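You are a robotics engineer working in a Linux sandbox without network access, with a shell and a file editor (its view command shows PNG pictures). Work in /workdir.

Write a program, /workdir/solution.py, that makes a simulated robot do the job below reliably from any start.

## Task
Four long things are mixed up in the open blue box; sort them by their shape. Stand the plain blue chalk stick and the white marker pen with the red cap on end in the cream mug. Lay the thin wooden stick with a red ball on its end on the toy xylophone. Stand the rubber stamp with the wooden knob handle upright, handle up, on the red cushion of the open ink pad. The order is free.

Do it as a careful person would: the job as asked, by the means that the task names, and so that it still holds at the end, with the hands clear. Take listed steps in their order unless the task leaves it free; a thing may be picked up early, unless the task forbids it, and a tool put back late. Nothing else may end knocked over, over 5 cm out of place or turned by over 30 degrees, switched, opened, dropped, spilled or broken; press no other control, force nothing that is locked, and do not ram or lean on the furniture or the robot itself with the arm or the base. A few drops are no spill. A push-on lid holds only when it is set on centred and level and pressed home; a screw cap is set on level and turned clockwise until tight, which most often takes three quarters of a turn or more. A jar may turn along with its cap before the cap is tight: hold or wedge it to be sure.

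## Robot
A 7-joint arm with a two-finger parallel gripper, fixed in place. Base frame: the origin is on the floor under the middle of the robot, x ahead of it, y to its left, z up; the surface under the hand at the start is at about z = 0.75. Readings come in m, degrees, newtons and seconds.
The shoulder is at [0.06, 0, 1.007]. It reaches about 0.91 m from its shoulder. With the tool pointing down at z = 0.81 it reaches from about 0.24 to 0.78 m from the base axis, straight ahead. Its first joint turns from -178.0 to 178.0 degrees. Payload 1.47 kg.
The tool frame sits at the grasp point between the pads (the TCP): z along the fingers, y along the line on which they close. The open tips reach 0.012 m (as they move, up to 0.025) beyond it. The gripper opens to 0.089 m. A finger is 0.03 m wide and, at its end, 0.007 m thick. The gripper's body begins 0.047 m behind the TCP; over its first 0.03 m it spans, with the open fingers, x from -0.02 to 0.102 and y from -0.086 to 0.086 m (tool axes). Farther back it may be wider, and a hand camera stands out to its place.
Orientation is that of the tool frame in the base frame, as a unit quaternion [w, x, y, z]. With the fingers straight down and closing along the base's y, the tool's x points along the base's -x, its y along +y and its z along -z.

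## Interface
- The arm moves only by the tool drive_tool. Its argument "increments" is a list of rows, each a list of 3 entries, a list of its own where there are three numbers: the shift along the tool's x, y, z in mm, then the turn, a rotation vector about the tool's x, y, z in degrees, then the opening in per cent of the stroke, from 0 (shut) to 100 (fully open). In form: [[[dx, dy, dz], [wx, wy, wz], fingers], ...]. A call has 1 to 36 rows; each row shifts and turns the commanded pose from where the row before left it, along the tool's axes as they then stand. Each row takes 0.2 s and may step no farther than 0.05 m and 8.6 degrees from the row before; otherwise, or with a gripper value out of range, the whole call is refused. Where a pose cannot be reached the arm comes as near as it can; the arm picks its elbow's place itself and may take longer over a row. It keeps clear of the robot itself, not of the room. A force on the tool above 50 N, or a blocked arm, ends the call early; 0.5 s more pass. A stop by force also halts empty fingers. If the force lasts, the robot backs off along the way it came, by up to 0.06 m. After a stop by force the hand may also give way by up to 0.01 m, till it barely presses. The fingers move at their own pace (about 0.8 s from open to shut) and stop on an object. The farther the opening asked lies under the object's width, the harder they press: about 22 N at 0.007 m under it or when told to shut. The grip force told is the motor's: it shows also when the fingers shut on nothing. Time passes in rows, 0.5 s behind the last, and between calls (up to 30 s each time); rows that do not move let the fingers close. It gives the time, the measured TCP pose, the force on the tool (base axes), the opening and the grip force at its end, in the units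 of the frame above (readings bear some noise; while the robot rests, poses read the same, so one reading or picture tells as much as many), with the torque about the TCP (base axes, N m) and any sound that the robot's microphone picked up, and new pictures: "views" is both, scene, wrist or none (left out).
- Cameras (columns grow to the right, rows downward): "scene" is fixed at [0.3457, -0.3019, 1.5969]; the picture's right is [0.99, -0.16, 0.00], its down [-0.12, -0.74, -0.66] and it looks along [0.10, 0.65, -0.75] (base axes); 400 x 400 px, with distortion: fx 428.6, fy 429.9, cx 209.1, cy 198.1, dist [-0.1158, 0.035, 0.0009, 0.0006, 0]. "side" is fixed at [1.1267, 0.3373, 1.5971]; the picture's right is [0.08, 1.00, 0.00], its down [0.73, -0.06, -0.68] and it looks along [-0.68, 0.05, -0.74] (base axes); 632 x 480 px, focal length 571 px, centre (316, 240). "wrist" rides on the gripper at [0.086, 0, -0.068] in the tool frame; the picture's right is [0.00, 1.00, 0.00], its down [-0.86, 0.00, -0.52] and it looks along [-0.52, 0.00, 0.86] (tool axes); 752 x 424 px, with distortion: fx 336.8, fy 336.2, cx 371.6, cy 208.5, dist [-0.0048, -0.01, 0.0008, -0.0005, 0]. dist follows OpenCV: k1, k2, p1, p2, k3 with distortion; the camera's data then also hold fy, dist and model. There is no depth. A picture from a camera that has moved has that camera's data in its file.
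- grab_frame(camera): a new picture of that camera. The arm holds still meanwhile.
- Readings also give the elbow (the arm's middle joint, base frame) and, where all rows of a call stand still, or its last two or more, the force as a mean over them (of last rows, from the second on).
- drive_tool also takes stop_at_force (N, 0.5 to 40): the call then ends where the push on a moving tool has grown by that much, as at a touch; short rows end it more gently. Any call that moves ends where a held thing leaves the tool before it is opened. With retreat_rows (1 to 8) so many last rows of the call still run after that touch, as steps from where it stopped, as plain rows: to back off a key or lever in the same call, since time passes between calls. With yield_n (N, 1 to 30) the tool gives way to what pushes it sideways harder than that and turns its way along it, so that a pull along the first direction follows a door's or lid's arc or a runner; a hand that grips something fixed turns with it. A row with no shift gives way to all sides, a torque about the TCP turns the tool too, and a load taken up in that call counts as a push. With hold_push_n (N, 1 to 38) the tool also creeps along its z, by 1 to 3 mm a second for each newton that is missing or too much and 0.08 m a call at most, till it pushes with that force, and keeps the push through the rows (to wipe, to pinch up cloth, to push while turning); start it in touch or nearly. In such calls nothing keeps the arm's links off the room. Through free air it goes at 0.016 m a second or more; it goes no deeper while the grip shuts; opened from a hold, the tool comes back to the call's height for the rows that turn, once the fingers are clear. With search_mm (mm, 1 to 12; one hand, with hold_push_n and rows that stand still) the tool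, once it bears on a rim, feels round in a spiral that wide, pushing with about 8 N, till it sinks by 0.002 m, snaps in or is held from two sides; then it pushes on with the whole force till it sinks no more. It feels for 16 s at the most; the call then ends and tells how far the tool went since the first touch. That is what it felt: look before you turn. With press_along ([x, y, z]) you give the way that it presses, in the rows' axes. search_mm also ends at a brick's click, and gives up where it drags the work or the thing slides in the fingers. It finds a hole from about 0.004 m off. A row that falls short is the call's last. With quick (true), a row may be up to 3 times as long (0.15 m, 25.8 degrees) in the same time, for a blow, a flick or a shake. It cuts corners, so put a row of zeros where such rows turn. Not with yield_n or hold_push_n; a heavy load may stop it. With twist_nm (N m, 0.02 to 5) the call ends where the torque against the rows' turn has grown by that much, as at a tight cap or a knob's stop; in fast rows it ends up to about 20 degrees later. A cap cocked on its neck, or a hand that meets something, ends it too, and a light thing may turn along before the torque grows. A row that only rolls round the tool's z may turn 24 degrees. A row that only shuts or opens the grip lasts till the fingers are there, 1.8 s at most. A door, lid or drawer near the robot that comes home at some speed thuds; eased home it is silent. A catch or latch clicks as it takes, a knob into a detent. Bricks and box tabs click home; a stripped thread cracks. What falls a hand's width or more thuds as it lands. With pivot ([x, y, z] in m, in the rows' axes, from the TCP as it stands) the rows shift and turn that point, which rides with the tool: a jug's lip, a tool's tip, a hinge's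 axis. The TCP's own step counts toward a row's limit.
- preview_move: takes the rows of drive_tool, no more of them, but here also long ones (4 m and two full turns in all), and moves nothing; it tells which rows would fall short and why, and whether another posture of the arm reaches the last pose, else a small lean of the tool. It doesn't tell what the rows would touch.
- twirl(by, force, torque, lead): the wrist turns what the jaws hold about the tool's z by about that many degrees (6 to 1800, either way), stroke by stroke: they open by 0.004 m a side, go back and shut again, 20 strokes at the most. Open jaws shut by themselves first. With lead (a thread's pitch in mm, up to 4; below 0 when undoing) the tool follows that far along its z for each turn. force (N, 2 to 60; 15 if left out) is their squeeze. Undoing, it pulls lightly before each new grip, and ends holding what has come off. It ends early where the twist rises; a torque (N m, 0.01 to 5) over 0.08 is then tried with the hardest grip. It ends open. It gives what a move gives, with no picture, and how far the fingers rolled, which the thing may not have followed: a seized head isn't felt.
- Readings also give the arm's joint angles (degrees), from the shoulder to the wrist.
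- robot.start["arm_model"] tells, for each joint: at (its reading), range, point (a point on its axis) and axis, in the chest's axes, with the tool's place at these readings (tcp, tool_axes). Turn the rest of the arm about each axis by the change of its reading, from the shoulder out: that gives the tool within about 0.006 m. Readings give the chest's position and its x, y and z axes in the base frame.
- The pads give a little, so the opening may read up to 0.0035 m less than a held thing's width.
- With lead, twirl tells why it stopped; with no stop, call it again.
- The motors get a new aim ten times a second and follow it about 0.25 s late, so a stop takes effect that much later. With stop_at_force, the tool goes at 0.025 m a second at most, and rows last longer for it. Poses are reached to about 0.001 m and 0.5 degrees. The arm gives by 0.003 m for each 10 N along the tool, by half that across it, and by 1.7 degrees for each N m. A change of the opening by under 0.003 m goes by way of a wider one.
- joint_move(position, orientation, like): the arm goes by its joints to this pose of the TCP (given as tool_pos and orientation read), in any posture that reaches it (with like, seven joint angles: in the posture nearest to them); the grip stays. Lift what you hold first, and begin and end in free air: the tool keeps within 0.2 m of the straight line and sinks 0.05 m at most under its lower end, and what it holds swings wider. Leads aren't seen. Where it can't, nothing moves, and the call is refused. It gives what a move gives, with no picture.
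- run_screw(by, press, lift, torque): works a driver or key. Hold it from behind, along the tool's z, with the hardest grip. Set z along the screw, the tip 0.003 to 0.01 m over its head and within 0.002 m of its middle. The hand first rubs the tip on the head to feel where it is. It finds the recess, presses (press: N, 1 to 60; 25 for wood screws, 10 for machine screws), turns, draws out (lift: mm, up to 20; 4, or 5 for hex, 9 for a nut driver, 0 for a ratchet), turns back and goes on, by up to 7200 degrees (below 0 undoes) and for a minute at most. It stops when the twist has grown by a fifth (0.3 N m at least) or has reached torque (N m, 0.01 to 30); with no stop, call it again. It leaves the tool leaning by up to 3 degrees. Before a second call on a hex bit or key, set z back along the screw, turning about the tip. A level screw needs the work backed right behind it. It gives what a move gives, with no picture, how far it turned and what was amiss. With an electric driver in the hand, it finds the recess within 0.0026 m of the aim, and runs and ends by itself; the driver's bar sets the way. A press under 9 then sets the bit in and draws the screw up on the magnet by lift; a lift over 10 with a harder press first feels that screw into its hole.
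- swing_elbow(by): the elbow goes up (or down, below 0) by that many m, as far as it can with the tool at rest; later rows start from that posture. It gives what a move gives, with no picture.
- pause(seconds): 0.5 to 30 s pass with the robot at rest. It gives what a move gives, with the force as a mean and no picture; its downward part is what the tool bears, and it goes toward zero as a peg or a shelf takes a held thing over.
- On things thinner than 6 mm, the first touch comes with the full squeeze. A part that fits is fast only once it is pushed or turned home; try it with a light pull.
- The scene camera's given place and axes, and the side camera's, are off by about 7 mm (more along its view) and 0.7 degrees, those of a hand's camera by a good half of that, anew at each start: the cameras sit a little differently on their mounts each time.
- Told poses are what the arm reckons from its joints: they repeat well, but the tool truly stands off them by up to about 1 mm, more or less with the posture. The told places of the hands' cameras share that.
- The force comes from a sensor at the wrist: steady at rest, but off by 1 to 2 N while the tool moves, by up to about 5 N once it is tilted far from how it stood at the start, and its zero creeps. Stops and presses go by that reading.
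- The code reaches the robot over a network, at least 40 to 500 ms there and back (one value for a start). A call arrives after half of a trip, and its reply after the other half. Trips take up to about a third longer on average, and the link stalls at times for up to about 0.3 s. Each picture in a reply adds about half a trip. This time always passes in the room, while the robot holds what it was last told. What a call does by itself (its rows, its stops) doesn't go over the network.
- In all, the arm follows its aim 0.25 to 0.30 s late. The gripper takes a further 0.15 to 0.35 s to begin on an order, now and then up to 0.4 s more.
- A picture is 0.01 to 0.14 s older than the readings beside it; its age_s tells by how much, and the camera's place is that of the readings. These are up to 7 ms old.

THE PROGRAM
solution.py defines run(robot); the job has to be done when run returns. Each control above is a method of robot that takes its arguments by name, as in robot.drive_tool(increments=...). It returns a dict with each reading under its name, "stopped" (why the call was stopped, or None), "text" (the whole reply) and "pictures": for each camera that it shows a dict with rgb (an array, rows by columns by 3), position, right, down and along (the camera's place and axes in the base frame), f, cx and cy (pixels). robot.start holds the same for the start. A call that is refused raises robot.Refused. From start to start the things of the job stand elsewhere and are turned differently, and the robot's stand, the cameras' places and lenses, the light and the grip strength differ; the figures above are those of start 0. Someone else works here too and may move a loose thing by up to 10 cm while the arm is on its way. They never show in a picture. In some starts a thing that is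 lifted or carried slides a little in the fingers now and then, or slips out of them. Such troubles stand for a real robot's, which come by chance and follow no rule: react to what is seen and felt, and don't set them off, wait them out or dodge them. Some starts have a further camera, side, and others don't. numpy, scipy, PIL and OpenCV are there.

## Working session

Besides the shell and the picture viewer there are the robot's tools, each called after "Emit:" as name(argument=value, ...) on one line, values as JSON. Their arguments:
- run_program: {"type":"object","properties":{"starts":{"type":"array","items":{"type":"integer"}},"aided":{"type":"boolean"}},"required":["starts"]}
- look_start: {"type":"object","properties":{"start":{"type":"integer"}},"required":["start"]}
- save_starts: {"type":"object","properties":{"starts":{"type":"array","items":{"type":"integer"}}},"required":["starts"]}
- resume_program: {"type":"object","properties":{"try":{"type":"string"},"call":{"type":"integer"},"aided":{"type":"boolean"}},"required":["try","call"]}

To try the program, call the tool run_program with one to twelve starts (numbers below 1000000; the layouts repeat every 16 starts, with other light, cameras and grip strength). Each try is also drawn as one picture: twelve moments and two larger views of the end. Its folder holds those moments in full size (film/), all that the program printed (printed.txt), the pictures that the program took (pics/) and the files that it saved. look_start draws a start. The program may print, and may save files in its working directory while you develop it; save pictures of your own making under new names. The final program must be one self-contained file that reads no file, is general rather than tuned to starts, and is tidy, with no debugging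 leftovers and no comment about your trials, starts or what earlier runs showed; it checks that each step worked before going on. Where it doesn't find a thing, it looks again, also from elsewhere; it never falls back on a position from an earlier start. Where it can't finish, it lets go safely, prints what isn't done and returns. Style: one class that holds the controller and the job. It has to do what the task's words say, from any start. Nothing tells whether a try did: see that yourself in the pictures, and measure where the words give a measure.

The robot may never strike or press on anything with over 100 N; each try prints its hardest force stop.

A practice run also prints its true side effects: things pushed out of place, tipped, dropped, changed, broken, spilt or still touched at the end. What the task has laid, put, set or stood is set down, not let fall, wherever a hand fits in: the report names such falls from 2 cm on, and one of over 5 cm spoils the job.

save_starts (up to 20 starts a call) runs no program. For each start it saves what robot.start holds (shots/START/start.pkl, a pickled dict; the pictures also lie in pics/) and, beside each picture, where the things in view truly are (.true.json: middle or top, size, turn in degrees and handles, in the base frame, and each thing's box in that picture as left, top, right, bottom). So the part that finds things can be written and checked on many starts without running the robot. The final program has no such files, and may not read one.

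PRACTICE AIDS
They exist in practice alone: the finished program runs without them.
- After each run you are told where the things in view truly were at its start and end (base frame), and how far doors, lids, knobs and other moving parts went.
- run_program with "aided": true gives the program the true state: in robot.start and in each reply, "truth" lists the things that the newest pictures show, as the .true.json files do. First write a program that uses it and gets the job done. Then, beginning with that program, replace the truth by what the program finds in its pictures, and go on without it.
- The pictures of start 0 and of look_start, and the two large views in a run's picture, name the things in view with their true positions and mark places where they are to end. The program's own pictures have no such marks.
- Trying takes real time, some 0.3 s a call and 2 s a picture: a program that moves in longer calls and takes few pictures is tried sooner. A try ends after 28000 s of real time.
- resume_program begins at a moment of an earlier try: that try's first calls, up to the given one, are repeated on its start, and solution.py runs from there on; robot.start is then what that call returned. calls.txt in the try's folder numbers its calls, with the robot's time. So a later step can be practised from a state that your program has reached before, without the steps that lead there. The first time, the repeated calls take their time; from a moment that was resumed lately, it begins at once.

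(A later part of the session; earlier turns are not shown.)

```bash
cd /workdir; cat src/a_geo.py src/b_things.py
```

```text
from functools import lru_cache
from types import SimpleNamespace

import cv2
import numpy as np
from scipy.spatial import ConvexHull
from scipy.spatial.transform import Rotation

# ---------------------------------------------------------------- geometry
# Lengths are in metres, angles in degrees, poses are 4 x 4 matrices.

UP = np.array([0.0, 0.0, 1.0])


def shift(x=0.0, y=0.0, z=0.0):
    pose = np.tile(np.eye(4), np.broadcast(x, y, z).shape + (1, 1))
    pose[..., 0, 3], pose[..., 1, 3], pose[..., 2, 3] = x, y, z
    return pose


def turn(axis, angle):
    angle = np.radians(angle)
    i, j = {"x": (1, 2), "y": (2, 0), "z": (0, 1)}[axis]
    pose = np.tile(np.eye(4), np.shape(angle) + (1, 1))
    pose[..., i, i] = pose[..., j, j] = np.cos(angle)
    pose[..., j, i], pose[..., i, j] = np.sin(angle), -np.sin(angle)
    return pose


def twist(step):
    """The pose of a shift step[:3] with a rotation vector step[3:] (radians)."""
    pose = shift(*step[:3])
    pose[:3, :3] = Rotation.from_rotvec(step[3:]).as_matrix()
    return pose


def invert(pose):
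    return np.linalg.inv(pose)


def carry(pose, points):
    """Points (n x 3) given in the frame of one or many poses, in the outer frame."""
    return points @ np.swapaxes(pose[..., :3, :3], -1, -2) + pose[..., None, :3, 3]


def turning(start, end):
    """The rotation vector (radians, in the first pose's axes) from one pose to another."""
    return Rotation.from_matrix(np.swapaxes(start[..., :3, :3], -1, -2) @ end[..., :3, :3]).as_rotvec()


def apart(start, end):
    """The distance and the angle between poses."""
    return (np.linalg.norm(end[..., :3, 3] - start[..., :3, 3], axis=-1),
            np.degrees(np.linalg.norm(turning(start, end), axis=-1)))


def heading(vector):
    return np.degrees(np.arctan2(vector[..., 1], vector[..., 0]))


def wrap(angle):
    return (angle + 180.0) % 360.0 - 180.0


def cuboid(x, y, z):
    """The corners of a block, given its range along each axis."""
    return np.array([[a, b, c] for a in x for b in y for c in z], float)


def lathe(*rings, sides=24):
    """Points of a round body about z, given as (height, radius) rings."""
    angle = np.linspace(0, 2 * np.pi, sides, endpoint=False)
    return np.concatenate([np.c_[r * np.cos(angle), r * np.sin(angle), np.full(sides, z)]
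                           for z, r in rings])


def ball(z, radius, height=None):
    angle = np.linspace(0, np.pi, 11)
    return lathe(*zip(z + (height or radius) * np.cos(angle), radius * np.sin(angle)), sides=20)


def rounded(x, y, corner, *heights):
    """Points of an upright prism of half sides x and y with rounded edges."""
    ring = lathe((0, corner), sides=16) @ turn("z", 11.25)[:3, :3]
    ring[:, :2] += np.sign(ring[:, :2]) * [x - corner, y - corner]
    return np.concatenate([ring + z * UP for z in heights])


def pebble(half, radius):
    """Points of a block standing on z = 0, with all its edges rounded."""
    points = ball(0, radius)
    return points + np.sign(points.round(9)) * (np.array(half) - radius) + half[2] * UP


def over(polygon, points, margin=0.0):
    """Whether points lie over a convex body, as seen from above."""
    sides = ConvexHull(polygon[:, :2]).equations
    return (points[..., :2] @ sides[:, :2].T + sides[:, 2] < margin).all(-1)


def skin(bodies, spacing):
    """Points all over the faces of convex bodies, their edges and corners above all."""
    kept = []
    for body in bodies:
        points = []
        for triangle in body[ConvexHull(body).simplices]:
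            steps = int(2 * np.ptp(triangle, axis=0).max() / spacing) + 1
            i, j = np.tril_indices(steps + 1)
            points.append(np.c_[steps - i, i - j, j] @ triangle / steps)
        points = np.concatenate(points)
        points = points[np.argsort(-np.abs((points - body.mean(0)) / np.ptp(body, axis=0)).sum(1))]
        kept.append(points[np.unique(np.round(points / spacing), axis=0, return_index=True)[1]])
    return np.concatenate(kept)


# ------------------------------------------------------------------ things

TABLE = 0.75
BAR_COLOURS = ("orange", "amber", "yellow", "lime", "green", "cyan", "azure", "violet")

# Each colour: hue (middle, tolerance), saturation range, brightness range (the table is 1).
COLOURS = {
    "navy": ((220, 22), (0.42, 2), (0.08, 2)),
    "chalk": ((218, 14), (0.2, 0.56), (0.55, 2)),
    "shaded chalk": ((218, 16), (0.15, 0.62), (0.12, 2)),
    "red": ((0, 14), (0.42, 2), (0.2, 2)),
    "white": (None, (-1, 0.2), (0.55, 2)),
    "bare": (None, (-1, 0.13), (0.4, 2)),
    "beech": ((35, 18), (0.15, 0.45), (0.25, 2)),
    "oak": ((29, 14), (0.3, 0.72), (0.2, 2)),
    "cream": ((43, 14), (0.1, 0.6), (0.1, 2)),
    "hollow": ((42, 12), (0.2, 0.6), (0.1, 0.85)),
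    "black": (None, (-1, 0.55), (-1, 0.4)),
    "orange": ((26, 8), (0.3, 2), (0.65, 2)),
    "amber": ((35, 8), (0.3, 2), (0.65, 2)),
    "yellow": ((51, 10), (0.3, 2), (0.65, 2)),
    "lime": ((76, 16), (0.13, 2), (0.65, 2)),
    "green": ((150, 25), (0.15, 2), (0.65, 2)),
    "cyan": ((198, 10), (0.18, 0.55), (0.65, 2)),
    "azure": ((213, 10), (0.2, 0.6), (0.65, 2)),
    "violet": ((230, 10), (0.15, 0.5), (0.65, 2)),
}


def part(colour, points, solid=True, normal=None):
    """A convex piece of one colour. Solid ones hide each other; one with a normal is a face."""
    blend = np.random.default_rng(0).dirichlet(np.full(len(points), 1.5 / len(points)), 200)
    inside = 0.85 * blend @ points + 0.15 * points.mean(0)
    probes = [inside[0]]
    while len(probes) < 12:
        apart = np.linalg.norm(inside[:, None] - probes, axis=2).min(1)
        probes.append(inside[apart.argmax()])
    return SimpleNamespace(colour=colour, points=points, solid=solid, normal=normal, probes=np.array(probes),
                           width=np.median(np.ptp(points, axis=0)))


def faces(colour, points):
    """The six faces of a block with rounded edges."""
    return [part(colour, points[points @ normal > (points @ normal).max() - 0.0018], normal=normal)
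            for normal in np.r_[np.eye(3), -np.eye(3)]]


def lit(parts, pose):
    """The parts without those faces that don't look up and so may lie in the shade."""
    return [piece for piece in parts if piece.normal is None or pose[2, :3] @ piece.normal > 0.6]


def thing(name, parts, bodies=None, rests=(np.eye(4),), turns=360):
    """A rigid thing: the parts that are seen, the first of them the easiest to spot, and
    the bodies that take up room. It looks the same after turns degrees."""
    bodies = bodies or [piece.points for piece in parts]
    points = np.concatenate(bodies)
    return SimpleNamespace(name=name, parts=parts, bodies=bodies, points=points, turns=turns,
                           length=points[:, 2].max(), middle=(points.min(0) + points.max(0)) / 2,
                           rests=[shift(z=-carry(rest, points)[:, 2].min()) @ rest for rest in rests])


def plate(x, y, *heights):
    return cuboid(x, (-y, y), heights)


# The four long things have their z along their length and their foot at z = 0.
CHALK_BODY = pebble((0.0098, 0.0152, 0.048), 0.004)
CHALK = thing("chalk", faces("chalk", CHALK_BODY) + [part("shaded chalk", CHALK_BODY, solid=False)], [CHALK_BODY],
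              rests=(np.eye(4), turn("y", 90), turn("x", 90)), turns=180)
MARKER = thing("marker", [part("red", lathe((0.0875, 0.009), (0.131, 0.009), (0.135, 0.007))),
                          part("white", lathe((0.0075, 0.0085), (0.086, 0.0085))),
                          part("red", lathe((0, 0.008), (0.0075, 0.0083)))], rests=(turn("y", 90),))
MALLET = thing("mallet", [part("red", ball(0.1605, 0.0105)),
                          part("beech", lathe((0, 0.004), (0.151, 0.004), sides=12))],
               rests=(turn("y", 87.7),))
STAMP_PARTS = [part("oak", ball(0.062, 0.016)),
               part("oak", rounded(0.03, 0.0148, 0.003, 0.006, 0.02)),
               part("oak", lathe((0.021, 0.007), (0.05, 0.008), sides=12))]
STAMP = thing("stamp", STAMP_PARTS,
              [rounded(0.029, 0.014, 0.002, 0, 0.006)] + [piece.points for piece in STAMP_PARTS],
              rests=(np.eye(4), turn("x", 90), turn("y", 108)))

# The four holders stand on the table. Each has two bodies: its outside, and the surface it offers.
BOX_OUTSIDE = plate((-0.1365, 0.1365), 0.0865, 0, 0.097)
BOX = thing("blue box", [part("navy", BOX_OUTSIDE)],
            [BOX_OUTSIDE, plate((-0.1335, 0.1335), 0.0835, 0.004)], turns=180)
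MUG_OUTSIDE = lathe((0, 0.034), (0.01, 0.0395), (0.095, 0.0395), sides=36)
MUG = thing("mug", [part("hollow", lathe((0.095, 0.036), sides=36), solid=False), part("cream", MUG_OUTSIDE)],
            [MUG_OUTSIDE, lathe((0.007, 0.036), sides=36)], turns=1)
PAD = thing("ink pad", [part("red", plate((-0.05, 0.05), 0.031, 0.014), solid=False)]
            + [part("black", cuboid((-0.055, 0.055), (side * 0.0315, side * 0.036), (0.015,)), solid=False)
               for side in (1, -1)],
            [plate((-0.055, 0.055), 0.036, 0, 0.016), plate((-0.048, 0.048), 0.029, 0.014)], turns=180)
XYLOPHONE = thing("xylophone", [
    part(BAR_COLOURS[i], plate(0.02155 * i + np.array([-0.0906, -0.0734]), 0.039 - 0.0007 * i, 0.04), solid=False)
    for i in (4, 0, 1, 2, 3, 5, 6, 7)], [plate((-0.097, 0.097), 0.04, 0, 0.04), plate((-0.091, 0.078), 0.036, 0.04)])

HOLDERS = (BOX, MUG, PAD, XYLOPHONE)
LONG_THINGS = (CHALK, STAMP, MALLET, MARKER)
HOMES = {"chalk": MUG, "stamp": PAD, "mallet": XYLOPHONE, "marker": MUG}


def surface_height(holder):
    """How high a holder's surface lies above the table."""
    return holder.bodies[1][0, 2]
```

```bash
cd /workdir; cat src/c_vision.py
```

```text
# ------------------------------------------------------------------ vision

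# How freely a fitted pose may shift along x, y, z and turn about them.
ON_A_LEVEL = (0.01, 0.01, 0, 0, 0, 10)
ANY_WAY = (0.01, 0.01, 0.005, 8, 8, 10)
IN_THE_FINGERS = (0.001, 0.0005, 0.001, 0.3, 1.5, 0.3)
MAP_CELLS = np.arange(-1.1, 1.1, 0.01)


def table_white(rgb, previous=None):
    """The colour of the bare table in a picture, which stands for white."""
    pixels = rgb[::4, ::4].reshape(-1, 3).astype(np.float32) + 1
    white = np.float32([215, 205, 190]) if previous is None else previous
    for spread in (0.2, 0.08, 0.05) if previous is None else (0.07,):
        level = pixels / white
        plain = (level.min(1) > (1 - spread) * level.max(1)) & (level.max(1) > 0.7)
        sound = plain & (pixels.max(1) < 250)
        if previous is None and sound.mean() > 0.01:
            bright = pixels[sound, 1] >= np.median(pixels[sound, 1])
            white = np.median(pixels[sound][bright], axis=0)
        if plain.mean() > 0.05:
            white = white * np.percentile(pixels[plain, 1], 60) / white[1]
    return white.astype(np.float32)


def told_pose(picture):
    """The camera's pose as the robot tells it."""
    pose = shift(*picture["position"])
    pose[:3, :3] = Rotation.from_matrix(np.c_[picture["right"], picture["down"], picture["along"]]).as_matrix()
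    return pose


def make_view(picture, white, pose):
    """A picture made white-balanced and free of distortion, with its camera."""
    focal = np.array([picture["f"], picture.get("fy", picture["f"])])
    centre = np.array([picture["cx"], picture["cy"]])
    matrix = np.array([[focal[0], 0, centre[0]], [0, focal[1], centre[1]], [0, 0, 1]])
    height, width = picture["rgb"].shape[:2]
    maps = cv2.initUndistortRectifyMap(matrix, np.array(picture.get("dist", np.zeros(5)), float),
                                       None, matrix, (width, height), cv2.CV_32FC1)
    image = np.minimum(picture["rgb"].astype(np.float32) / white, 255 / white.max())
    image = cv2.remap(image, *maps, cv2.INTER_LINEAR, borderMode=cv2.BORDER_REPLICATE)
    image = cv2.GaussianBlur(image, (0, 0), 0.6)
    clear = np.zeros((height, width), np.float32)
    clear[3:-3, 3:-3] = 1
    return SimpleNamespace(image=image, hsv=cv2.cvtColor(image, cv2.COLOR_RGB2HSV), pose=pose,
                           focal=focal, centre=centre, clear=clear, colours={}, blobs={})


def colour_map(view, colour):
    """How well each pixel matches a named colour, from 0 to 1."""
    if colour not in view.colours:
        hue, *limits = COLOURS[colour]
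        match = np.ones(view.clear.shape, np.float32)
        if hue:
            match *= np.clip((hue[1] - np.abs(wrap(view.hsv[..., 0] - hue[0]))) / 8 + 0.5, 0, 1)
        for channel, (low, high), soft in zip((1, 2), limits, (0.06, 0.1)):
            level = view.hsv[..., channel]
            match *= np.clip(np.minimum(level - low, high - level) / soft + 0.5, 0, 1)
        view.colours[colour] = match
    return view.colours[colour]


def project(view, points):
    local = (points - view.pose[:3, 3]) @ view.pose[:3, :3]
    return local[..., :2] / np.maximum(local[..., 2:], 1e-3) * view.focal + view.centre


def on_level(view, pixels, height):
    """Where the lines of sight through pixels meet a level plane."""
    rays = np.c_[(pixels - view.centre) / view.focal, np.ones(len(pixels))] @ view.pose[:3, :3].T
    eye = view.pose[:3, 3]
    return eye + rays * ((height - eye[2]) / np.minimum(rays[:, 2:], -1e-3))


def sample(image, pixels):
    """The image between its pixels; zero outside it."""
    flat = np.clip(pixels.reshape(-1, 2), -10, 1e4).astype(np.float32)
    grid = np.resize(flat, (len(flat) // 1024 + 1, 1024, 2))
    values = cv2.remap(image, grid, None, cv2.INTER_LINEAR)
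    return values.reshape(-1, *image.shape[2:])[:len(flat)].reshape(pixels.shape[:-1] + image.shape[2:])


def silhouette(view, bodies, margin):
    """The pixels of convex bodies (arrays of points), widened by a margin."""
    mask = np.zeros(view.clear.shape, np.float32)
    for points in bodies:
        depth = (points - view.pose[:3, 3]) @ view.pose[:3, 2] - 0.015
        ahead = depth > 0
        if ahead.any():
            share = depth[ahead, None] / (depth[ahead, None] - depth[~ahead])
            cuts = points[ahead, None] + share[..., None] * (points[~ahead] - points[ahead, None])
            hull = cv2.convexHull(project(view, np.r_[points[ahead], cuts.reshape(-1, 3)]).astype(np.int32))
            cv2.fillConvexPoly(mask, hull, 1)
            cv2.polylines(mask, [hull], True, 1, 2 * margin + 1)
    return mask


def masked(view, hidden=(), within=None, margin=3):
    """The same view without what some bodies hide, and only within others if given."""
    clear = view.clear * (1 - silhouette(view, hidden, margin))
    if within is not None:
        clear *= silhouette(view, within, margin)
    return SimpleNamespace(**{**vars(view), "clear": clear, "blobs": {}})


def outline(view, parts, pose):
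    """For each part the visible points of its outline, with their outward normals."""
    parts = [piece for piece in lit(parts, pose) if piece.normal is None or
             (carry(invert(pose), view.pose[None, :3, 3])[0] - piece.points[0]) @ piece.normal > 0.01]
    rings = []
    for piece in parts:
        points = carry(pose, piece.points)
        pixels = np.clip(project(view, points), -4000, 4000)
        order = cv2.convexHull(pixels.astype(np.float32), returnPoints=False)[:, 0]
        sides = np.roll(pixels[order], -1, 0) - pixels[order]
        lengths = np.linalg.norm(sides, axis=1) + 1e-9
        normals = np.c_[sides[:, 1], -sides[:, 0]] / lengths[:, None]
        rings.append((points[order], pixels[order], lengths, normals,
                      np.linalg.norm(points.mean(0) - view.pose[:3, 3])))
    for piece, (corners, _, lengths, normals, depth) in zip(parts, rings):
        ends = np.cumsum(lengths)
        along = np.arange(1, ends[-1], max(2.0, ends[-1] / 240))
        side = np.searchsorted(ends, along)
        left = ((ends[side] - along) / lengths[side])[:, None]
        points = corners[side] * left + np.roll(corners, -1, 0)[side] * (1 - left)
        pixels = project(view, points)
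        shown = sample(view.clear, pixels) > 0.99
        for other, (_, ring, _, outward, other_depth) in zip(parts, rings):
            if other is not piece and other.solid and piece.solid and (
                    other.colour == piece.colour or other_depth < depth):
                outside = (pixels @ outward.T - (ring * outward).sum(1)).max(1)
                shown &= outside > (1.5 if other.colour == piece.colour else -1.0)
        yield piece, points[shown], normals[side][shown], len(along)


def find_edges(view, parts, pose, reach):
    """Looks across the outline, reach pixels either way, for the true edges.

    Gives the outline's points, each one's distance to its edge in pixels, how that
    shrinks as the point moves in space, and how clear the edge is."""
    offsets = np.arange(-reach - 2, reach + 2.1, 0.5)
    found = [(np.zeros((0, 3)), np.zeros(0), np.zeros((0, 3)), np.zeros(0))]
    for piece, points, normals, _ in outline(view, parts, pose):
        if not len(points):
            continue
        pixels = project(view, points)
        lines = pixels[:, None] + offsets[:, None] * normals[:, None]
        colours, match = sample(view.image, lines), sample(colour_map(view, piece.colour), lines)
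        contrast = np.linalg.norm(colours[:, 6:-2] - colours[:, 2:-6], axis=2)
        clarity = np.clip(match[:, :-8] - match[:, 8:], 0, 1) * sample(view.clear, lines[:, 4:-4])
        near = offsets[4:-4]
        best = np.argmax(contrast * clarity * (1 - 0.5 * (near / reach) ** 2), axis=1)
        peak = contrast * (np.abs(near - near[best, None]) <= 1.5)
        peak = np.clip(peak - 0.7 * peak.max(1, keepdims=True), 0, None) + 1e-9
        depth = (points - view.pose[:3, 3]) @ view.pose[:3, 2]
        slope = np.c_[normals * view.focal, -(normals * (pixels - view.centre)).sum(1)]
        found.append((points, (peak * near).sum(1) / peak.sum(1),
                      slope / depth[:, None] @ view.pose[:3, :3].T,
                      clarity[np.arange(len(best)), best]))
    return [np.concatenate(column) for column in zip(*found)]


def solve_robustly(slopes, gaps, weights, spread, moved, scale):
    """One least-squares step that ignores stray edges and heeds the expected spread."""
    step = np.zeros(len(spread))
    for _ in range(4):
        trust = weights / (1 + ((gaps - slopes @ step) / scale) ** 2) ** 2 * 0.1
        step = np.linalg.solve((slopes.T * trust) @ slopes + np.diag(spread ** -2.0),
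                               (slopes.T * trust) @ gaps - moved * spread ** -2.0)
    return step


def fit(views, parts, pose, spread, frame=None, reaches=(8, 6, 4, 3, 2)):
    """Moves a pose till the parts' outlines lie on the edges in all views.

    spread tells how freely it may shift along and turn about the axes of frame."""
    if frame is None:
        frame = shift(*carry(pose, np.concatenate([p.points.mean(0)[None] for p in parts])).mean(0))
    spread = np.r_[spread[:3], np.radians(spread[3:])] + 1e-7
    moved = np.zeros(6)
    for reach in reaches:
        edges = [find_edges(view, parts, pose, reach) for view in views]
        points, gaps, slopes, weights = (np.concatenate(column) for column in zip(*edges))
        points, slopes = carry(invert(frame), points), slopes @ frame[:3, :3]
        step = solve_robustly(np.c_[slopes, np.cross(points, slopes)], gaps, weights, spread,
                              moved, 0.6 * reach)
        pose = frame @ twist(step) @ invert(frame) @ pose
        moved += step
    return pose


def fit_camera(views, parts, pose):
    """Finds how the camera truly sits on its mount from views of a known body.

    Corrects the views; gives that correction and the body's pose."""
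    spread = np.r_[0.05, 0.05, 0.3, [0.004] * 3, [np.radians(0.4)] * 3, 0.5]
    moved, correction = np.zeros(10), np.eye(4)  # the last unknown: how far blur shifts an edge
    for reach in (14, 10, 7, 5, 3, 3):
        rows = []
        for view in views:
            points, gaps, slopes, weights = find_edges(view, parts, pose, reach)
            local, local_slopes = carry(invert(view.pose), points), slopes @ view.pose[:3, :3]
            rows.append((np.c_[slopes[:, :2], np.cross(points - pose[:3, 3], slopes)[:, 2],
                               -local_slopes, -np.cross(local, local_slopes), np.ones(len(gaps))],
                         gaps - moved[9], weights))
        step = solve_robustly(*(np.concatenate(column) for column in zip(*rows)), spread, moved,
                              0.6 * reach)
        place = shift(*pose[:3, 3])
        pose = place @ twist([*step[:2], 0, 0, 0, step[2]]) @ invert(place) @ pose
        correction = correction @ twist(step[3:9])
        for view in views:
            view.pose = view.pose @ twist(step[3:9])
        moved += step
    return correction, pose


def likeness(views, parts, pose):
    """How well the views bear out parts at a pose (0 to 1), and how much of them they show."""
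    tally = {id(piece): np.zeros(4) for piece in parts}
    shown = 0.0
    for view in views:
        counts = np.zeros(2)
        for piece, points, normals, whole in outline(view, parts, pose):
            match, pixels = colour_map(view, piece.colour), project(view, points)
            probes = project(view, carry(pose, piece.probes))
            clear = sample(view.clear, probes)
            edge = np.clip(sample(match, pixels - 1.5 * normals) - sample(match, pixels + 2.5 * normals), 0, 1)
            tally[id(piece)] += edge.sum(), len(edge), sample(match, probes) @ clear, clear.sum()
            counts += clear.sum(), len(clear)
        shown = max(shown, counts[0] / counts[1])
    scores = [(edge / max(edges, 1) + fill / fills) / 2
              for edge, edges, fill, fills in tally.values() if fills >= 2]
    return (float(np.exp(np.log(np.add(scores, 0.01)).mean())) if scores else 0.0), shown


def rough_likeness(views, parts, poses):
    """A quick rating of many poses: the parts' colours are there, and not all around too."""
    total, count = np.zeros((2, len(parts), len(poses)))
    for view in views:
        distance = np.median(np.linalg.norm(carry(poses, parts[0].probes[:1])[:, 0] - view.pose[:3, 3], axis=1))
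        for i, piece in enumerate(parts):
            size = round(1.25 ** round(np.log(piece.width * view.focal[0] / distance) / np.log(1.25)))
            key = piece.colour, size
            if key not in view.blobs:
                match = colour_map(view, piece.colour)
                near, far = (cv2.blur(match, (2 * int(k * size) + 1,) * 2) for k in (0.2, 1.3))
                view.blobs[key] = np.dstack([(near - 0.8 * far) * view.clear, view.clear])
            values = sample(view.blobs[key], project(view, carry(poses, piece.probes))).sum(1)
            total[i] += values[:, 0]
            count[i] += values[:, 1]
    return np.sqrt(np.clip(total / (count + 4), 0, None)).mean(0)


def candidates(views, item, rest, level, allowed, keep):
    """The most promising poses of a thing that rests in one way on one level."""
    parts = lit(item.parts, rest)
    key = parts[0]
    key_point = carry(rest, key.points).mean(0)
    step = key.width / 3
    spots = []
    for view in views:
        rows, columns = np.nonzero((colour_map(view, key.colour) * view.clear)[::2, ::2] > 0.5)
        spots.append(on_level(view, 2.0 * np.c_[columns, rows], level + key_point[2])[:, :2])
    spots = np.concatenate(spots)
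    spots = np.unique(np.round(spots[allowed(spots)] / step), axis=0) * step
    if not len(spots):
        return []

    def place(guess):
        return (shift(guess[:, 0], guess[:, 1], level) @ turn("z", guess[:, 2])
                @ shift(*-key_point[:2]) @ rest)

    if len(spots) > 300:
        spots = spots[np.argsort(-rough_likeness(views, [key], place(np.c_[spots, 0 * spots[:, 0]])))[:300]]
    yaw_step = min(15.0, np.degrees(min(p.width for p in parts) / np.ptp(item.points, axis=0).max()) * 2)
    guess = np.array([[*spot, yaw] for spot in spots for yaw in np.arange(0, item.turns, yaw_step)])
    rating = rough_likeness(views, parts, place(guess))
    best = []
    while len(best) < 2 * keep and rating.max() > 0.1:
        best.append(guess[rating.argmax()])
        off = guess - best[-1]
        turned = np.abs(wrap(off[:, 2] * 360 / item.turns)) * item.turns / 360
        rating[(np.hypot(off[:, 0], off[:, 1]) < 0.8 * key.width) & (turned < 35)] = 0
    if not best:
        return []
    best, random = np.array(best), np.random.default_rng(0)
    for scale in (0.7, 0.4, 0.2):
        jitter = np.r_[np.zeros((1, 3)), random.normal(size=(50, 3))] * [step, step, yaw_step] * scale
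        trials = best[:, None] + jitter
        rating = rough_likeness(views, parts, place(trials.reshape(-1, 3))).reshape(len(best), -1)
        best = trials[np.arange(len(best)), rating.argmax(1)]
    return list(place(best[np.argsort(-rating.max(1))[:keep]]))


def sighting(views, item, pose):
    """A pose with its score: its likeness, less when little of the thing is shown."""
    score, shown = likeness(views, item.parts, pose)
    return pose, score * min(1.0, shown / 0.5)


def search(views, item, allowed, levels=(TABLE,), rests=None, spread=ON_A_LEVEL, keep=3):
    """The pose of a thing that fits the views best, with its score.

    allowed tells for places (n x 2) whether the thing's first part may be there."""
    found = [sighting(views, item, fit(views, item.parts, pose, spread, reaches=(10, 7, 4, 3)))
             for level in levels for rest in rests or item.rests
             for pose in candidates(views, item, rest, level, allowed, keep)]
    return max(found, key=lambda entry: entry[1], default=(None, 0.0))


def around(point, radius):
    return lambda spots: np.linalg.norm(spots - point[:2], axis=1) < radius


def fit_in_hand(view, item, tool, held):
    """How a thing sits between the fingers: as before, unless the view plainly shows otherwise."""
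    pads, expected = tool @ shift(z=0.012), tool @ held
    x, z, angle = (grid.ravel() for grid in np.meshgrid(
        np.arange(-0.018, 0.019, 0.003), np.arange(-0.012, 0.028, 0.003), np.arange(-60, 61, 5.0)))
    poses = pads @ shift(x, 0, z) @ turn("y", angle) @ invert(pads) @ expected
    rating = rough_likeness([view], lit(item.parts, expected), poses) - 3 * np.hypot(x, z) - 0.001 * np.abs(angle)
    near, far = (sighting([view], item, fit([view], item.parts, start, IN_THE_FINGERS, pads, (16, 10, 6, 4, 3)))
                 for start in (expected, poses[rating.argmax()]))
    pose, score = far if far[1] > near[1] + 0.06 else near
    moved = np.linalg.norm(project(view, carry(pose, item.points)) - project(view, carry(expected, item.points)), axis=1)
    return invert(tool) @ pose if score > 0.45 and moved.max() > 5 else held


def clutter_heights(views):
    """A map of how high unknown things may stand: space before bare table is free."""
    x, y = np.meshgrid(MAP_CELLS, MAP_CELLS, indexing="ij")
    heights = np.full(x.shape, TABLE)
    bare = [cv2.blur(colour_map(view, "bare") * view.clear, (5, 5)) for view in views]
    for z in TABLE + np.arange(0.005, 0.1, 0.01):
        points = np.dstack([x, y, np.full(x.shape, z)])
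        free = np.any([sample(mask, project(view, points)) > 0.7 for view, mask in zip(views, bare)], axis=0)
        heights[~free] = z + 0.005
    return heights
```

```bash
cd /workdir; cat src/d_arm.py src/e_plan.py
```

```text
# ------------------------------------------------------------ arm and hand

STROKE = 0.0889
FINGER_HALF = 0.015


def fingertip(opening):
    """How far the fingertips reach beyond the TCP; they swing on parallel links."""
    return np.sqrt(0.055 ** 2 - (0.0355 - (STROKE - opening) / 2) ** 2) - 0.0299


def taper(near, far):
    """The corners of a body between two rectangles, each given as (z, x range, y range)."""
    return np.concatenate([cuboid(x, y, (z,)) for z, x, y in (near, far)])


def finger_bodies(opening):
    tip, inner, across = fingertip(opening), opening / 2, (-FINGER_HALF, FINGER_HALF)
    blade = taper((tip, across, (inner, inner + 0.007)), (tip - 0.036, across, (inner, inner + 0.010)))
    root = taper((tip - 0.036, across, (inner, inner + 0.014)),
                 (tip - 0.066, across, (inner + 0.004, inner + 0.036)))
    return [body * [1, side, 1] for body in (blade, root) for side in (1, -1)]


def hand_bodies(opening):
    """The gripper without its fingers: knuckles, body, side block, camera, bracket and wrist."""
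    wide = 0.058 + 0.028 * opening / STROKE
    return [taper((fingertip(opening) - 0.06, (-0.01, 0.01), (-wide, wide)), (-0.085, (-0.01, 0.01), (-wide, wide))),
            taper((-0.047, (-0.02, 0.02), (-0.053, 0.053)), (-0.077, (-0.023, 0.023), (-0.053, 0.053))),
            taper((-0.077, (-0.023, 0.023), (-0.053, 0.053)), (-0.15, (-0.04, 0.04), (-0.05, 0.05))),
            taper((-0.085, (-0.05, -0.02), (-0.02, 0.02)), (-0.135, (-0.052, -0.02), (-0.02, 0.02))),
            taper((-0.052, (0.07, 0.104), (-0.023, 0.023)), (-0.092, (0.07, 0.112), (-0.023, 0.023))),
            taper((-0.075, (0.07, 0.1), (-0.012, 0.012)), (-0.145, (0.02, 0.05), (-0.012, 0.012))),
            taper((-0.15, (-0.042, 0.042), (-0.042, 0.042)), (-0.27, (-0.048, 0.048), (-0.048, 0.048)))]


@lru_cache
def hand_skin(opening):
    """Points all over the fingers and, with some room to spare, the rest of the hand."""
    roomy = [body + 0.003 * np.sign(body - body.mean(0)) for body in hand_bodies(opening)]
    return np.r_[skin(finger_bodies(opening), 0.005), skin(roomy, 0.009)]


def make_arm(model, chest):
    """The arm's joints in the base frame, from the robot's own model of them."""
    tool = shift(*(chest + model["tcp"]))
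    tool[:3, :3] = Rotation.from_matrix(np.transpose(model["tool_axes"])).as_matrix()
    axes = np.array(model["axis"])
    axes /= np.linalg.norm(axes, axis=1, keepdims=True)
    return SimpleNamespace(at=np.array(model["at"]), limits=np.array(model["range"]), axes=axes,
                           points=chest + model["point"], tool=tool, shoulder=chest + model["point"][1])


def forward(arm, joints):
    """For postures (n x 7): the tool poses, and each joint's axis and a point on it."""
    pose = np.tile(np.eye(4), (len(joints), 1, 1))
    axes, points = np.zeros((2, len(joints), 7, 3))
    for i, (axis, point) in enumerate(zip(arm.axes, arm.points)):
        axes[:, i], points[:, i] = pose[:, :3, :3] @ axis, pose[:, :3, :3] @ point + pose[:, :3, 3]
        angle = np.radians(joints[:, i] - arm.at[i])[:, None, None]
        cross = np.zeros((4, 4))
        cross[:3, :3] = np.cross(np.eye(3), axis)
        cross[:3, 3] = -np.cross(axis, point)
        pose = pose + np.sin(angle) * (pose @ cross) + (1 - np.cos(angle)) * (pose @ (cross @ cross))
    return pose @ arm.tool, axes, points


def postures(arm, tools):
    """Elbow-up joint angles for tool poses, and how awkward each is (inf: out of reach)."""
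    wrist = tools[:, :3, 3] - 0.25 * tools[:, :3, 2] - arm.shoulder
    bearing = heading(wrist)
    joints = np.tile([0.0, 0, 0, 105, 0, 70, 0], (len(tools), 1))
    joints[:, 0] = bearing
    joints[:, 1] = np.interp(np.hypot(wrist[:, 0], wrist[:, 1]), (0.2, 0.75), (-30, 50))
    joints[:, 6] = wrap(bearing - heading(tools[:, :3, 1]) - 90)
    ease = np.array([1, 1, 0.15, 1, 0.6, 1, 1])
    for _ in range(25):
        poses, axes, points = forward(arm, joints)
        error = np.c_[tools[:, :3, 3] - poses[:, :3, 3],
                      0.15 * np.cross(poses[:, :3, :3], tools[:, :3, :3], axis=1).sum(2)]
        slopes = np.concatenate([np.cross(axes, poses[:, None, :3, 3] - points), 0.3 * axes], axis=2)
        weighted = slopes * ease[:, None]
        step = (weighted @ np.linalg.solve(np.swapaxes(slopes, 1, 2) @ weighted + 5e-4 * np.eye(6),
                                           error[..., None]))[..., 0]
        joints += np.degrees(step / np.maximum(1, np.abs(step).max(1, keepdims=True) / 0.4))
    joints = wrap(joints)
    room = np.minimum(joints - arm.limits[:, 0], arm.limits[:, 1] - joints).min(1)
    hand = carry(tools, np.array([[0, 0, 0], [0.09, 0, -0.07], [0, 0, -0.1], [0, 0, -0.25]])) - arm.shoulder
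    from_column = np.hypot(hand[..., 0], hand[..., 1]).min(1)
    stretch = np.linalg.norm(points[:, 4] - arm.shoulder, axis=1)
    cost = (np.exp((12 - room) / 8) + np.exp((0.16 - from_column) / 0.02) + np.exp((stretch - 0.635) / 0.01)
            + (joints[:, 2] / 60) ** 2 + (joints[:, 4] / 110) ** 2 + (joints[:, 6] / 250) ** 2
            + np.exp(-(joints[:, 5] / 15) ** 2) * (joints[:, 4] / 30) ** 2)
    flipped = np.einsum("nij,nij->n", poses[:, :3, :3], tools[:, :3, :3]) < 2.9
    cost[(np.linalg.norm(error, axis=1) > 0.001) | flipped | (room < 6) | (from_column < 0.14)] = np.inf
    return joints, cost


def between(start, end, stride):
    """Poses along the straight way from one pose to another, without the first."""
    distance, angle = apart(start, end)
    count = int(max(distance / stride, angle / 4)) + 1
    shares = np.arange(1, count + 1)[:, None] / count
    poses = shift(*(start[:3, 3] + shares * (end[:3, 3] - start[:3, 3])).T)
    poses[:, :3, :3] = start[:3, :3] @ Rotation.from_rotvec(shares * turning(start, end)).as_matrix()
    return poses


# ---------------------------------------------------------------- planning
# The hand comes to everything straight from above, so a height map tells what is in its way.

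CELL = 0.001
MARGINS = (2, 3, 5, 8, 12)                 # in cells
PENALTIES = (np.inf, 1.0, 0.6, 0.3, 0.1)   # for coming within each margin
FINGER_GAP = 0.0018                        # between the fingertips and what a thing lies on
RELEASE_GAP = 0.007                        # how much wider than a thing the fingers open to let go


def make_world(arm, poses, bodies, clutter):
    """What the planner knows: height maps of the known bodies, one for each margin, and of all else."""
    points = np.concatenate(bodies)[:, :2]
    corner = points.min(0) - 0.3
    heights = np.full(((points.max(0) + 0.3 - corner) / CELL).astype(int), TABLE, np.float32)
    grid = np.dstack(np.meshgrid(MAP_CELLS, MAP_CELLS, indexing="ij"))
    clutter = clutter.copy()
    for body in bodies:
        cells = np.round((body[:, :2] - corner) / CELL).astype(np.int32)
        cv2.fillConvexPoly(heights, cv2.convexHull(cells[:, ::-1].copy()), float(body[:, 2].max()))
        clutter[over(body, grid, 0.015)] = TABLE
    layers = []
    for margin, step in zip(MARGINS, np.diff(MARGINS, prepend=0)):
        disc = np.hypot(*np.mgrid[-step:step + 1, -step:step + 1]) < step + 0.3
        heights = cv2.dilate(heights, disc.astype(np.uint8))
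        # Tall things are also kept away from upward; low surfaces are there to be touched.
        layers.append(np.where(heights > TABLE + 0.06, heights + margin * CELL, heights - 0.003))
    return SimpleNamespace(arm=arm, poses=poses, corner=corner, layers=np.dstack(layers), clutter=clutter - 0.003)


def look_up(heights, corner, cell, places):
    cells = np.round((places[:, :2] - corner) / cell).astype(int)
    return heights[tuple(np.clip(cells, 0, np.array(heights.shape[:2]) - 1).T)]


def crowding(world, poses, points):
    """For each pose, the cost of the points it carries coming near to anything."""
    rows, columns = np.nonzero(poses[:, 2, :3] @ points.T + poses[:, 2, 3:] < TABLE + 0.15)
    places = np.einsum("nij,nj->ni", poses[rows, :3, :3], points[columns]) + poses[rows, :3, 3]
    cost, sunk = np.zeros((2, len(poses)))
    for penalty, near in zip(PENALTIES, (look_up(world.layers, world.corner, CELL, places) > places[:, 2:]).T):
        cost[np.unique(rows[near])] += penalty
    np.maximum.at(sunk, rows, look_up(world.clutter, MAP_CELLS[0], 0.01, places) - places[:, 2])
    return cost + 60 * sunk


def leaning(world, tools):
    """The cost of the tool's lean alone; inf where the arm is plainly too short."""
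    lean = np.degrees(np.arccos(np.clip(-tools[..., 2, 2], -1, 1)))
    reach = np.linalg.norm(tools[..., :3, 3] - 0.25 * tools[..., :3, 2] - world.arm.shoulder, axis=-1)
    cost = (lean / 70) ** 2 + (lean / 58) ** 6 + (3 * tools[..., 2, 1]) ** 4
    return np.where((lean < 68) & (reach < 0.73), cost, np.inf)


def tool_cost(world, tools, openings):
    """The cost of the hand's nearness to things and of the arm's posture, at and above these poses."""
    cost = np.zeros(len(tools))
    for opening in np.unique(openings):
        some = openings == opening
        cost[some] = crowding(world, tools[some], hand_skin(round(opening, 3)))
    for rise in (0.0, 0.11):
        some = np.isfinite(cost)
        cost[some] += postures(world.arm, shift(z=rise) @ tools[some])[1] / 2
    return cost


def grips(item, pose):
    """Where a thing may be pinched: (place along it, closing direction, width, cost)."""
    if item is CHALK:
        return [(place, pose[:3, axis], width, extra + 2.0 * (abs(place - 0.048) / 0.037) ** 2)
                for place in (0.011, 0.02, 0.027, 0.048, 0.069, 0.076, 0.085)
                for axis, width, extra in ((0, 0.02, 0.0), (1, 0.031, 0.3))]
    if item is STAMP and pose[2, 2] > 0.8:
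        return [(0.062, pose[:3, :3] @ turn("z", angle)[:3, 0], 0.032, 0.0) for angle in range(0, 180, 15)]
    across = np.cross(UP, pose[:3, 2]) + 1e-6 * pose[:3, 0]
    across /= np.linalg.norm(across)
    if item is STAMP:
        return [(0.062, across, 0.032, 0.0), (0.013, pose[:3, 0], 0.062, 0.6), (0.013, pose[:3, 1], 0.032, 0.6)]
    if item is MARKER:
        places = [(place, 0.018, 6 * abs(place - 0.0675))
                  for place in (0.017, 0.027, 0.045, 0.0675, 0.095, 0.108, 0.118)]
    else:
        places = [(place, 0.008, 12 * abs(place - 0.105)) for place in (0.03, 0.06, 0.085, 0.105, 0.125)]
    rolls = [(Rotation.from_rotvec(np.radians(roll) * pose[:3, 2]).apply(across), abs(roll) / 12)
             for roll in (0, 12, -12)]
    return [(place, closing, width, cost + extra) for place, width, cost in places for closing, extra in rolls]


def grasps(world, item, pose):
    """Ways to take a thing: its poses in the tool frame, the widths gripped, the openings and the costs."""
    floor = carry(pose, item.points)[:, 2].min() + FINGER_GAP
    depth = 0.026 if item is STAMP else 0.013   # from the fingertips to the place gripped
    entries = []
    for place, closing, width, cost in grips(item, pose):
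        point = pose[:3, 3] + place * pose[:3, 2]
        for y in (closing, -closing) if abs(closing[2]) < 0.6 else ():
            z = (y[2] * y - UP) / np.sqrt(1 - y[2] ** 2)
            grip = shift(*point)
            grip[:3, :3] = np.c_[np.cross(y, z), y, z]
            tools = grip @ turn("y", np.arange(-56, 57, 8.0)) @ shift(z=depth - fingertip(width))
            pads = carry(tools, cuboid((-FINGER_HALF, FINGER_HALF), (0,), (fingertip(width),)))
            for spare, extra in ((0.024, 0.0), (0.012, 0.8)):
                tips = carry(tools, np.concatenate(finger_bodies(width + spare) + finger_bodies(width)))
                rise = np.maximum(0, floor - tips[..., 2].min(1))
                bites = point[2] - rise - pads[..., 2].min(1)
                entries += [(tool, width, width + spare, cost + extra + np.exp(1 - bite / 0.002))
                            for tool, bite in zip(shift(z=rise) @ tools, bites) if bite > 0.002]
    tools, widths, openings, costs = (np.array(column) for column in zip(*entries))
    held = invert(tools) @ pose
    costs += np.where(carry(held, item.points)[..., 2].min(1) > -0.04, leaning(world, tools), np.inf)
    some = np.isfinite(costs)
    costs[some] += tool_cost(world, tools[some], openings[some])
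    some = np.isfinite(costs)
    return SimpleNamespace(held=held[some], widths=widths[some], openings=openings[some], costs=costs[some])


def end_over_end(item):
    return shift(z=item.length) @ turn("x", 180)


def with_crowding(world, item, entries):
    """The poses and costs of (pose, cost) entries, with the cost of the thing coming near to others."""
    poses, costs = (np.array(column) for column in zip(*entries))
    return poses, costs + crowding(world, poses, skin(item.bodies, 0.005))


def goals(world, item):
    """The poses in which a thing is where it belongs, with a cost for each."""
    home = HOMES[item.name]
    surface = world.poses[home.name] @ shift(z=surface_height(home))
    if item is STAMP:
        entries = [(surface @ turn("z", half + off), (off / 18) ** 2)
                   for half in (0, 180) for off in (0, 8, -8, 16, -16)]
    elif item is MALLET:
        lying = shift(-item.length / 2) @ item.rests[0]
        entries = [(surface @ shift(-0.006) @ turn("z", half + off) @ lying @ turn("z", roll), (off / 8) ** 2)
                   for half in (0, 180) for off in (0, 8, -8) for roll in (0, 12, -12)]
    elif item is CHALK and not over(carry(surface, home.bodies[1]), world.poses.get("marker", np.eye(4))[:3, 3]):
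        entries = [(surface @ turn("z", angle) @ shift(side) @ end, 0.0) for angle in range(0, 360, 20)
                   for side in (0.006, -0.006) for end in (np.eye(4), end_over_end(item))]
    else:
        x, y = (grid.ravel() for grid in np.meshgrid(*[np.arange(-0.026, 0.027, 0.002)] * 2))
        spots = surface @ shift(x, y)
        blocked = look_up(world.layers[..., 0], world.corner, CELL, spots[:, :3, 3]) > surface[2, 3] + 0.003
        room = np.hypot(x[:, None] - x[blocked], y[:, None] - y[blocked]).min(1, initial=0.05)
        spot = spots[np.minimum(room, 0.034 - np.hypot(x, y)).argmax()]
        entries = [(spot @ turn("z", angle) @ end, extra) for angle in range(0, 360, 15)
                   for end, extra in ((np.eye(4), 0.0), (end_over_end(item), 1.0 * (item is MARKER)))]
    return with_crowding(world, item, entries)


def stages(world, item):
    """Poses in which a thing could be set down to be taken anew, with a cost for each."""
    floor = world.poses[BOX.name] @ shift(z=surface_height(BOX))
    centred = shift(*-carry(item.rests[0], item.middle[None])[0, :2]) @ item.rests[0]
    return with_crowding(world, item, [(floor @ shift(x) @ turn("z", angle) @ centred, 0.0)
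                                       for x in (0.05, -0.05) for angle in (0, 180)])


def best_move(world, holds, poses, costs):
    """The cheapest way to bring a thing to one of some poses: (cost, which hold, which pose)."""
    tools = poses @ invert(holds.held)[:, None]
    bounds = holds.costs[:, None] + costs + leaning(world, tools)
    order = np.argsort(bounds, axis=None)[:min(np.isfinite(bounds).sum(), 6000)]
    best = np.inf, None, None
    for first in range(0, len(order), 300):
        rows, columns = np.unravel_index(order[first:first + 300], bounds.shape)
        if bounds[rows[0], columns[0]] > best[0] - 0.3:
            break
        total = bounds[rows, columns] + tool_cost(world, tools[rows, columns], holds.widths[rows] + RELEASE_GAP)
        if total.min() < best[0]:
            best = total.min(), rows[total.argmin()], columns[total.argmin()]
    return best


def plan(world, item, holds):
    """The best of some holds, the pose to bring the thing to with it, and whether that is its goal.

    Where no hold will do for the goal, the thing goes to a stage on the way there."""
    poses, costs = goals(world, item)
    count = len(poses)
    for detours in range(3):
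        if detours:
            stops, stop_costs = stages(world, item)
            onward = [cost + 1 + best_move(world, grasps(world, item, stop), poses, costs)[0]
                      if np.isfinite(cost) else np.inf for stop, cost in zip(stops, stop_costs)]
            poses, costs = np.r_[poses[:count], stops], np.r_[costs[:count], onward]
        cost, row, column = best_move(world, holds, poses, costs)
        if cost < 7 + 6 * detours:
            return row, poses[column], column < count
    raise RuntimeError(f"no clear way to move the {item.name}")
```

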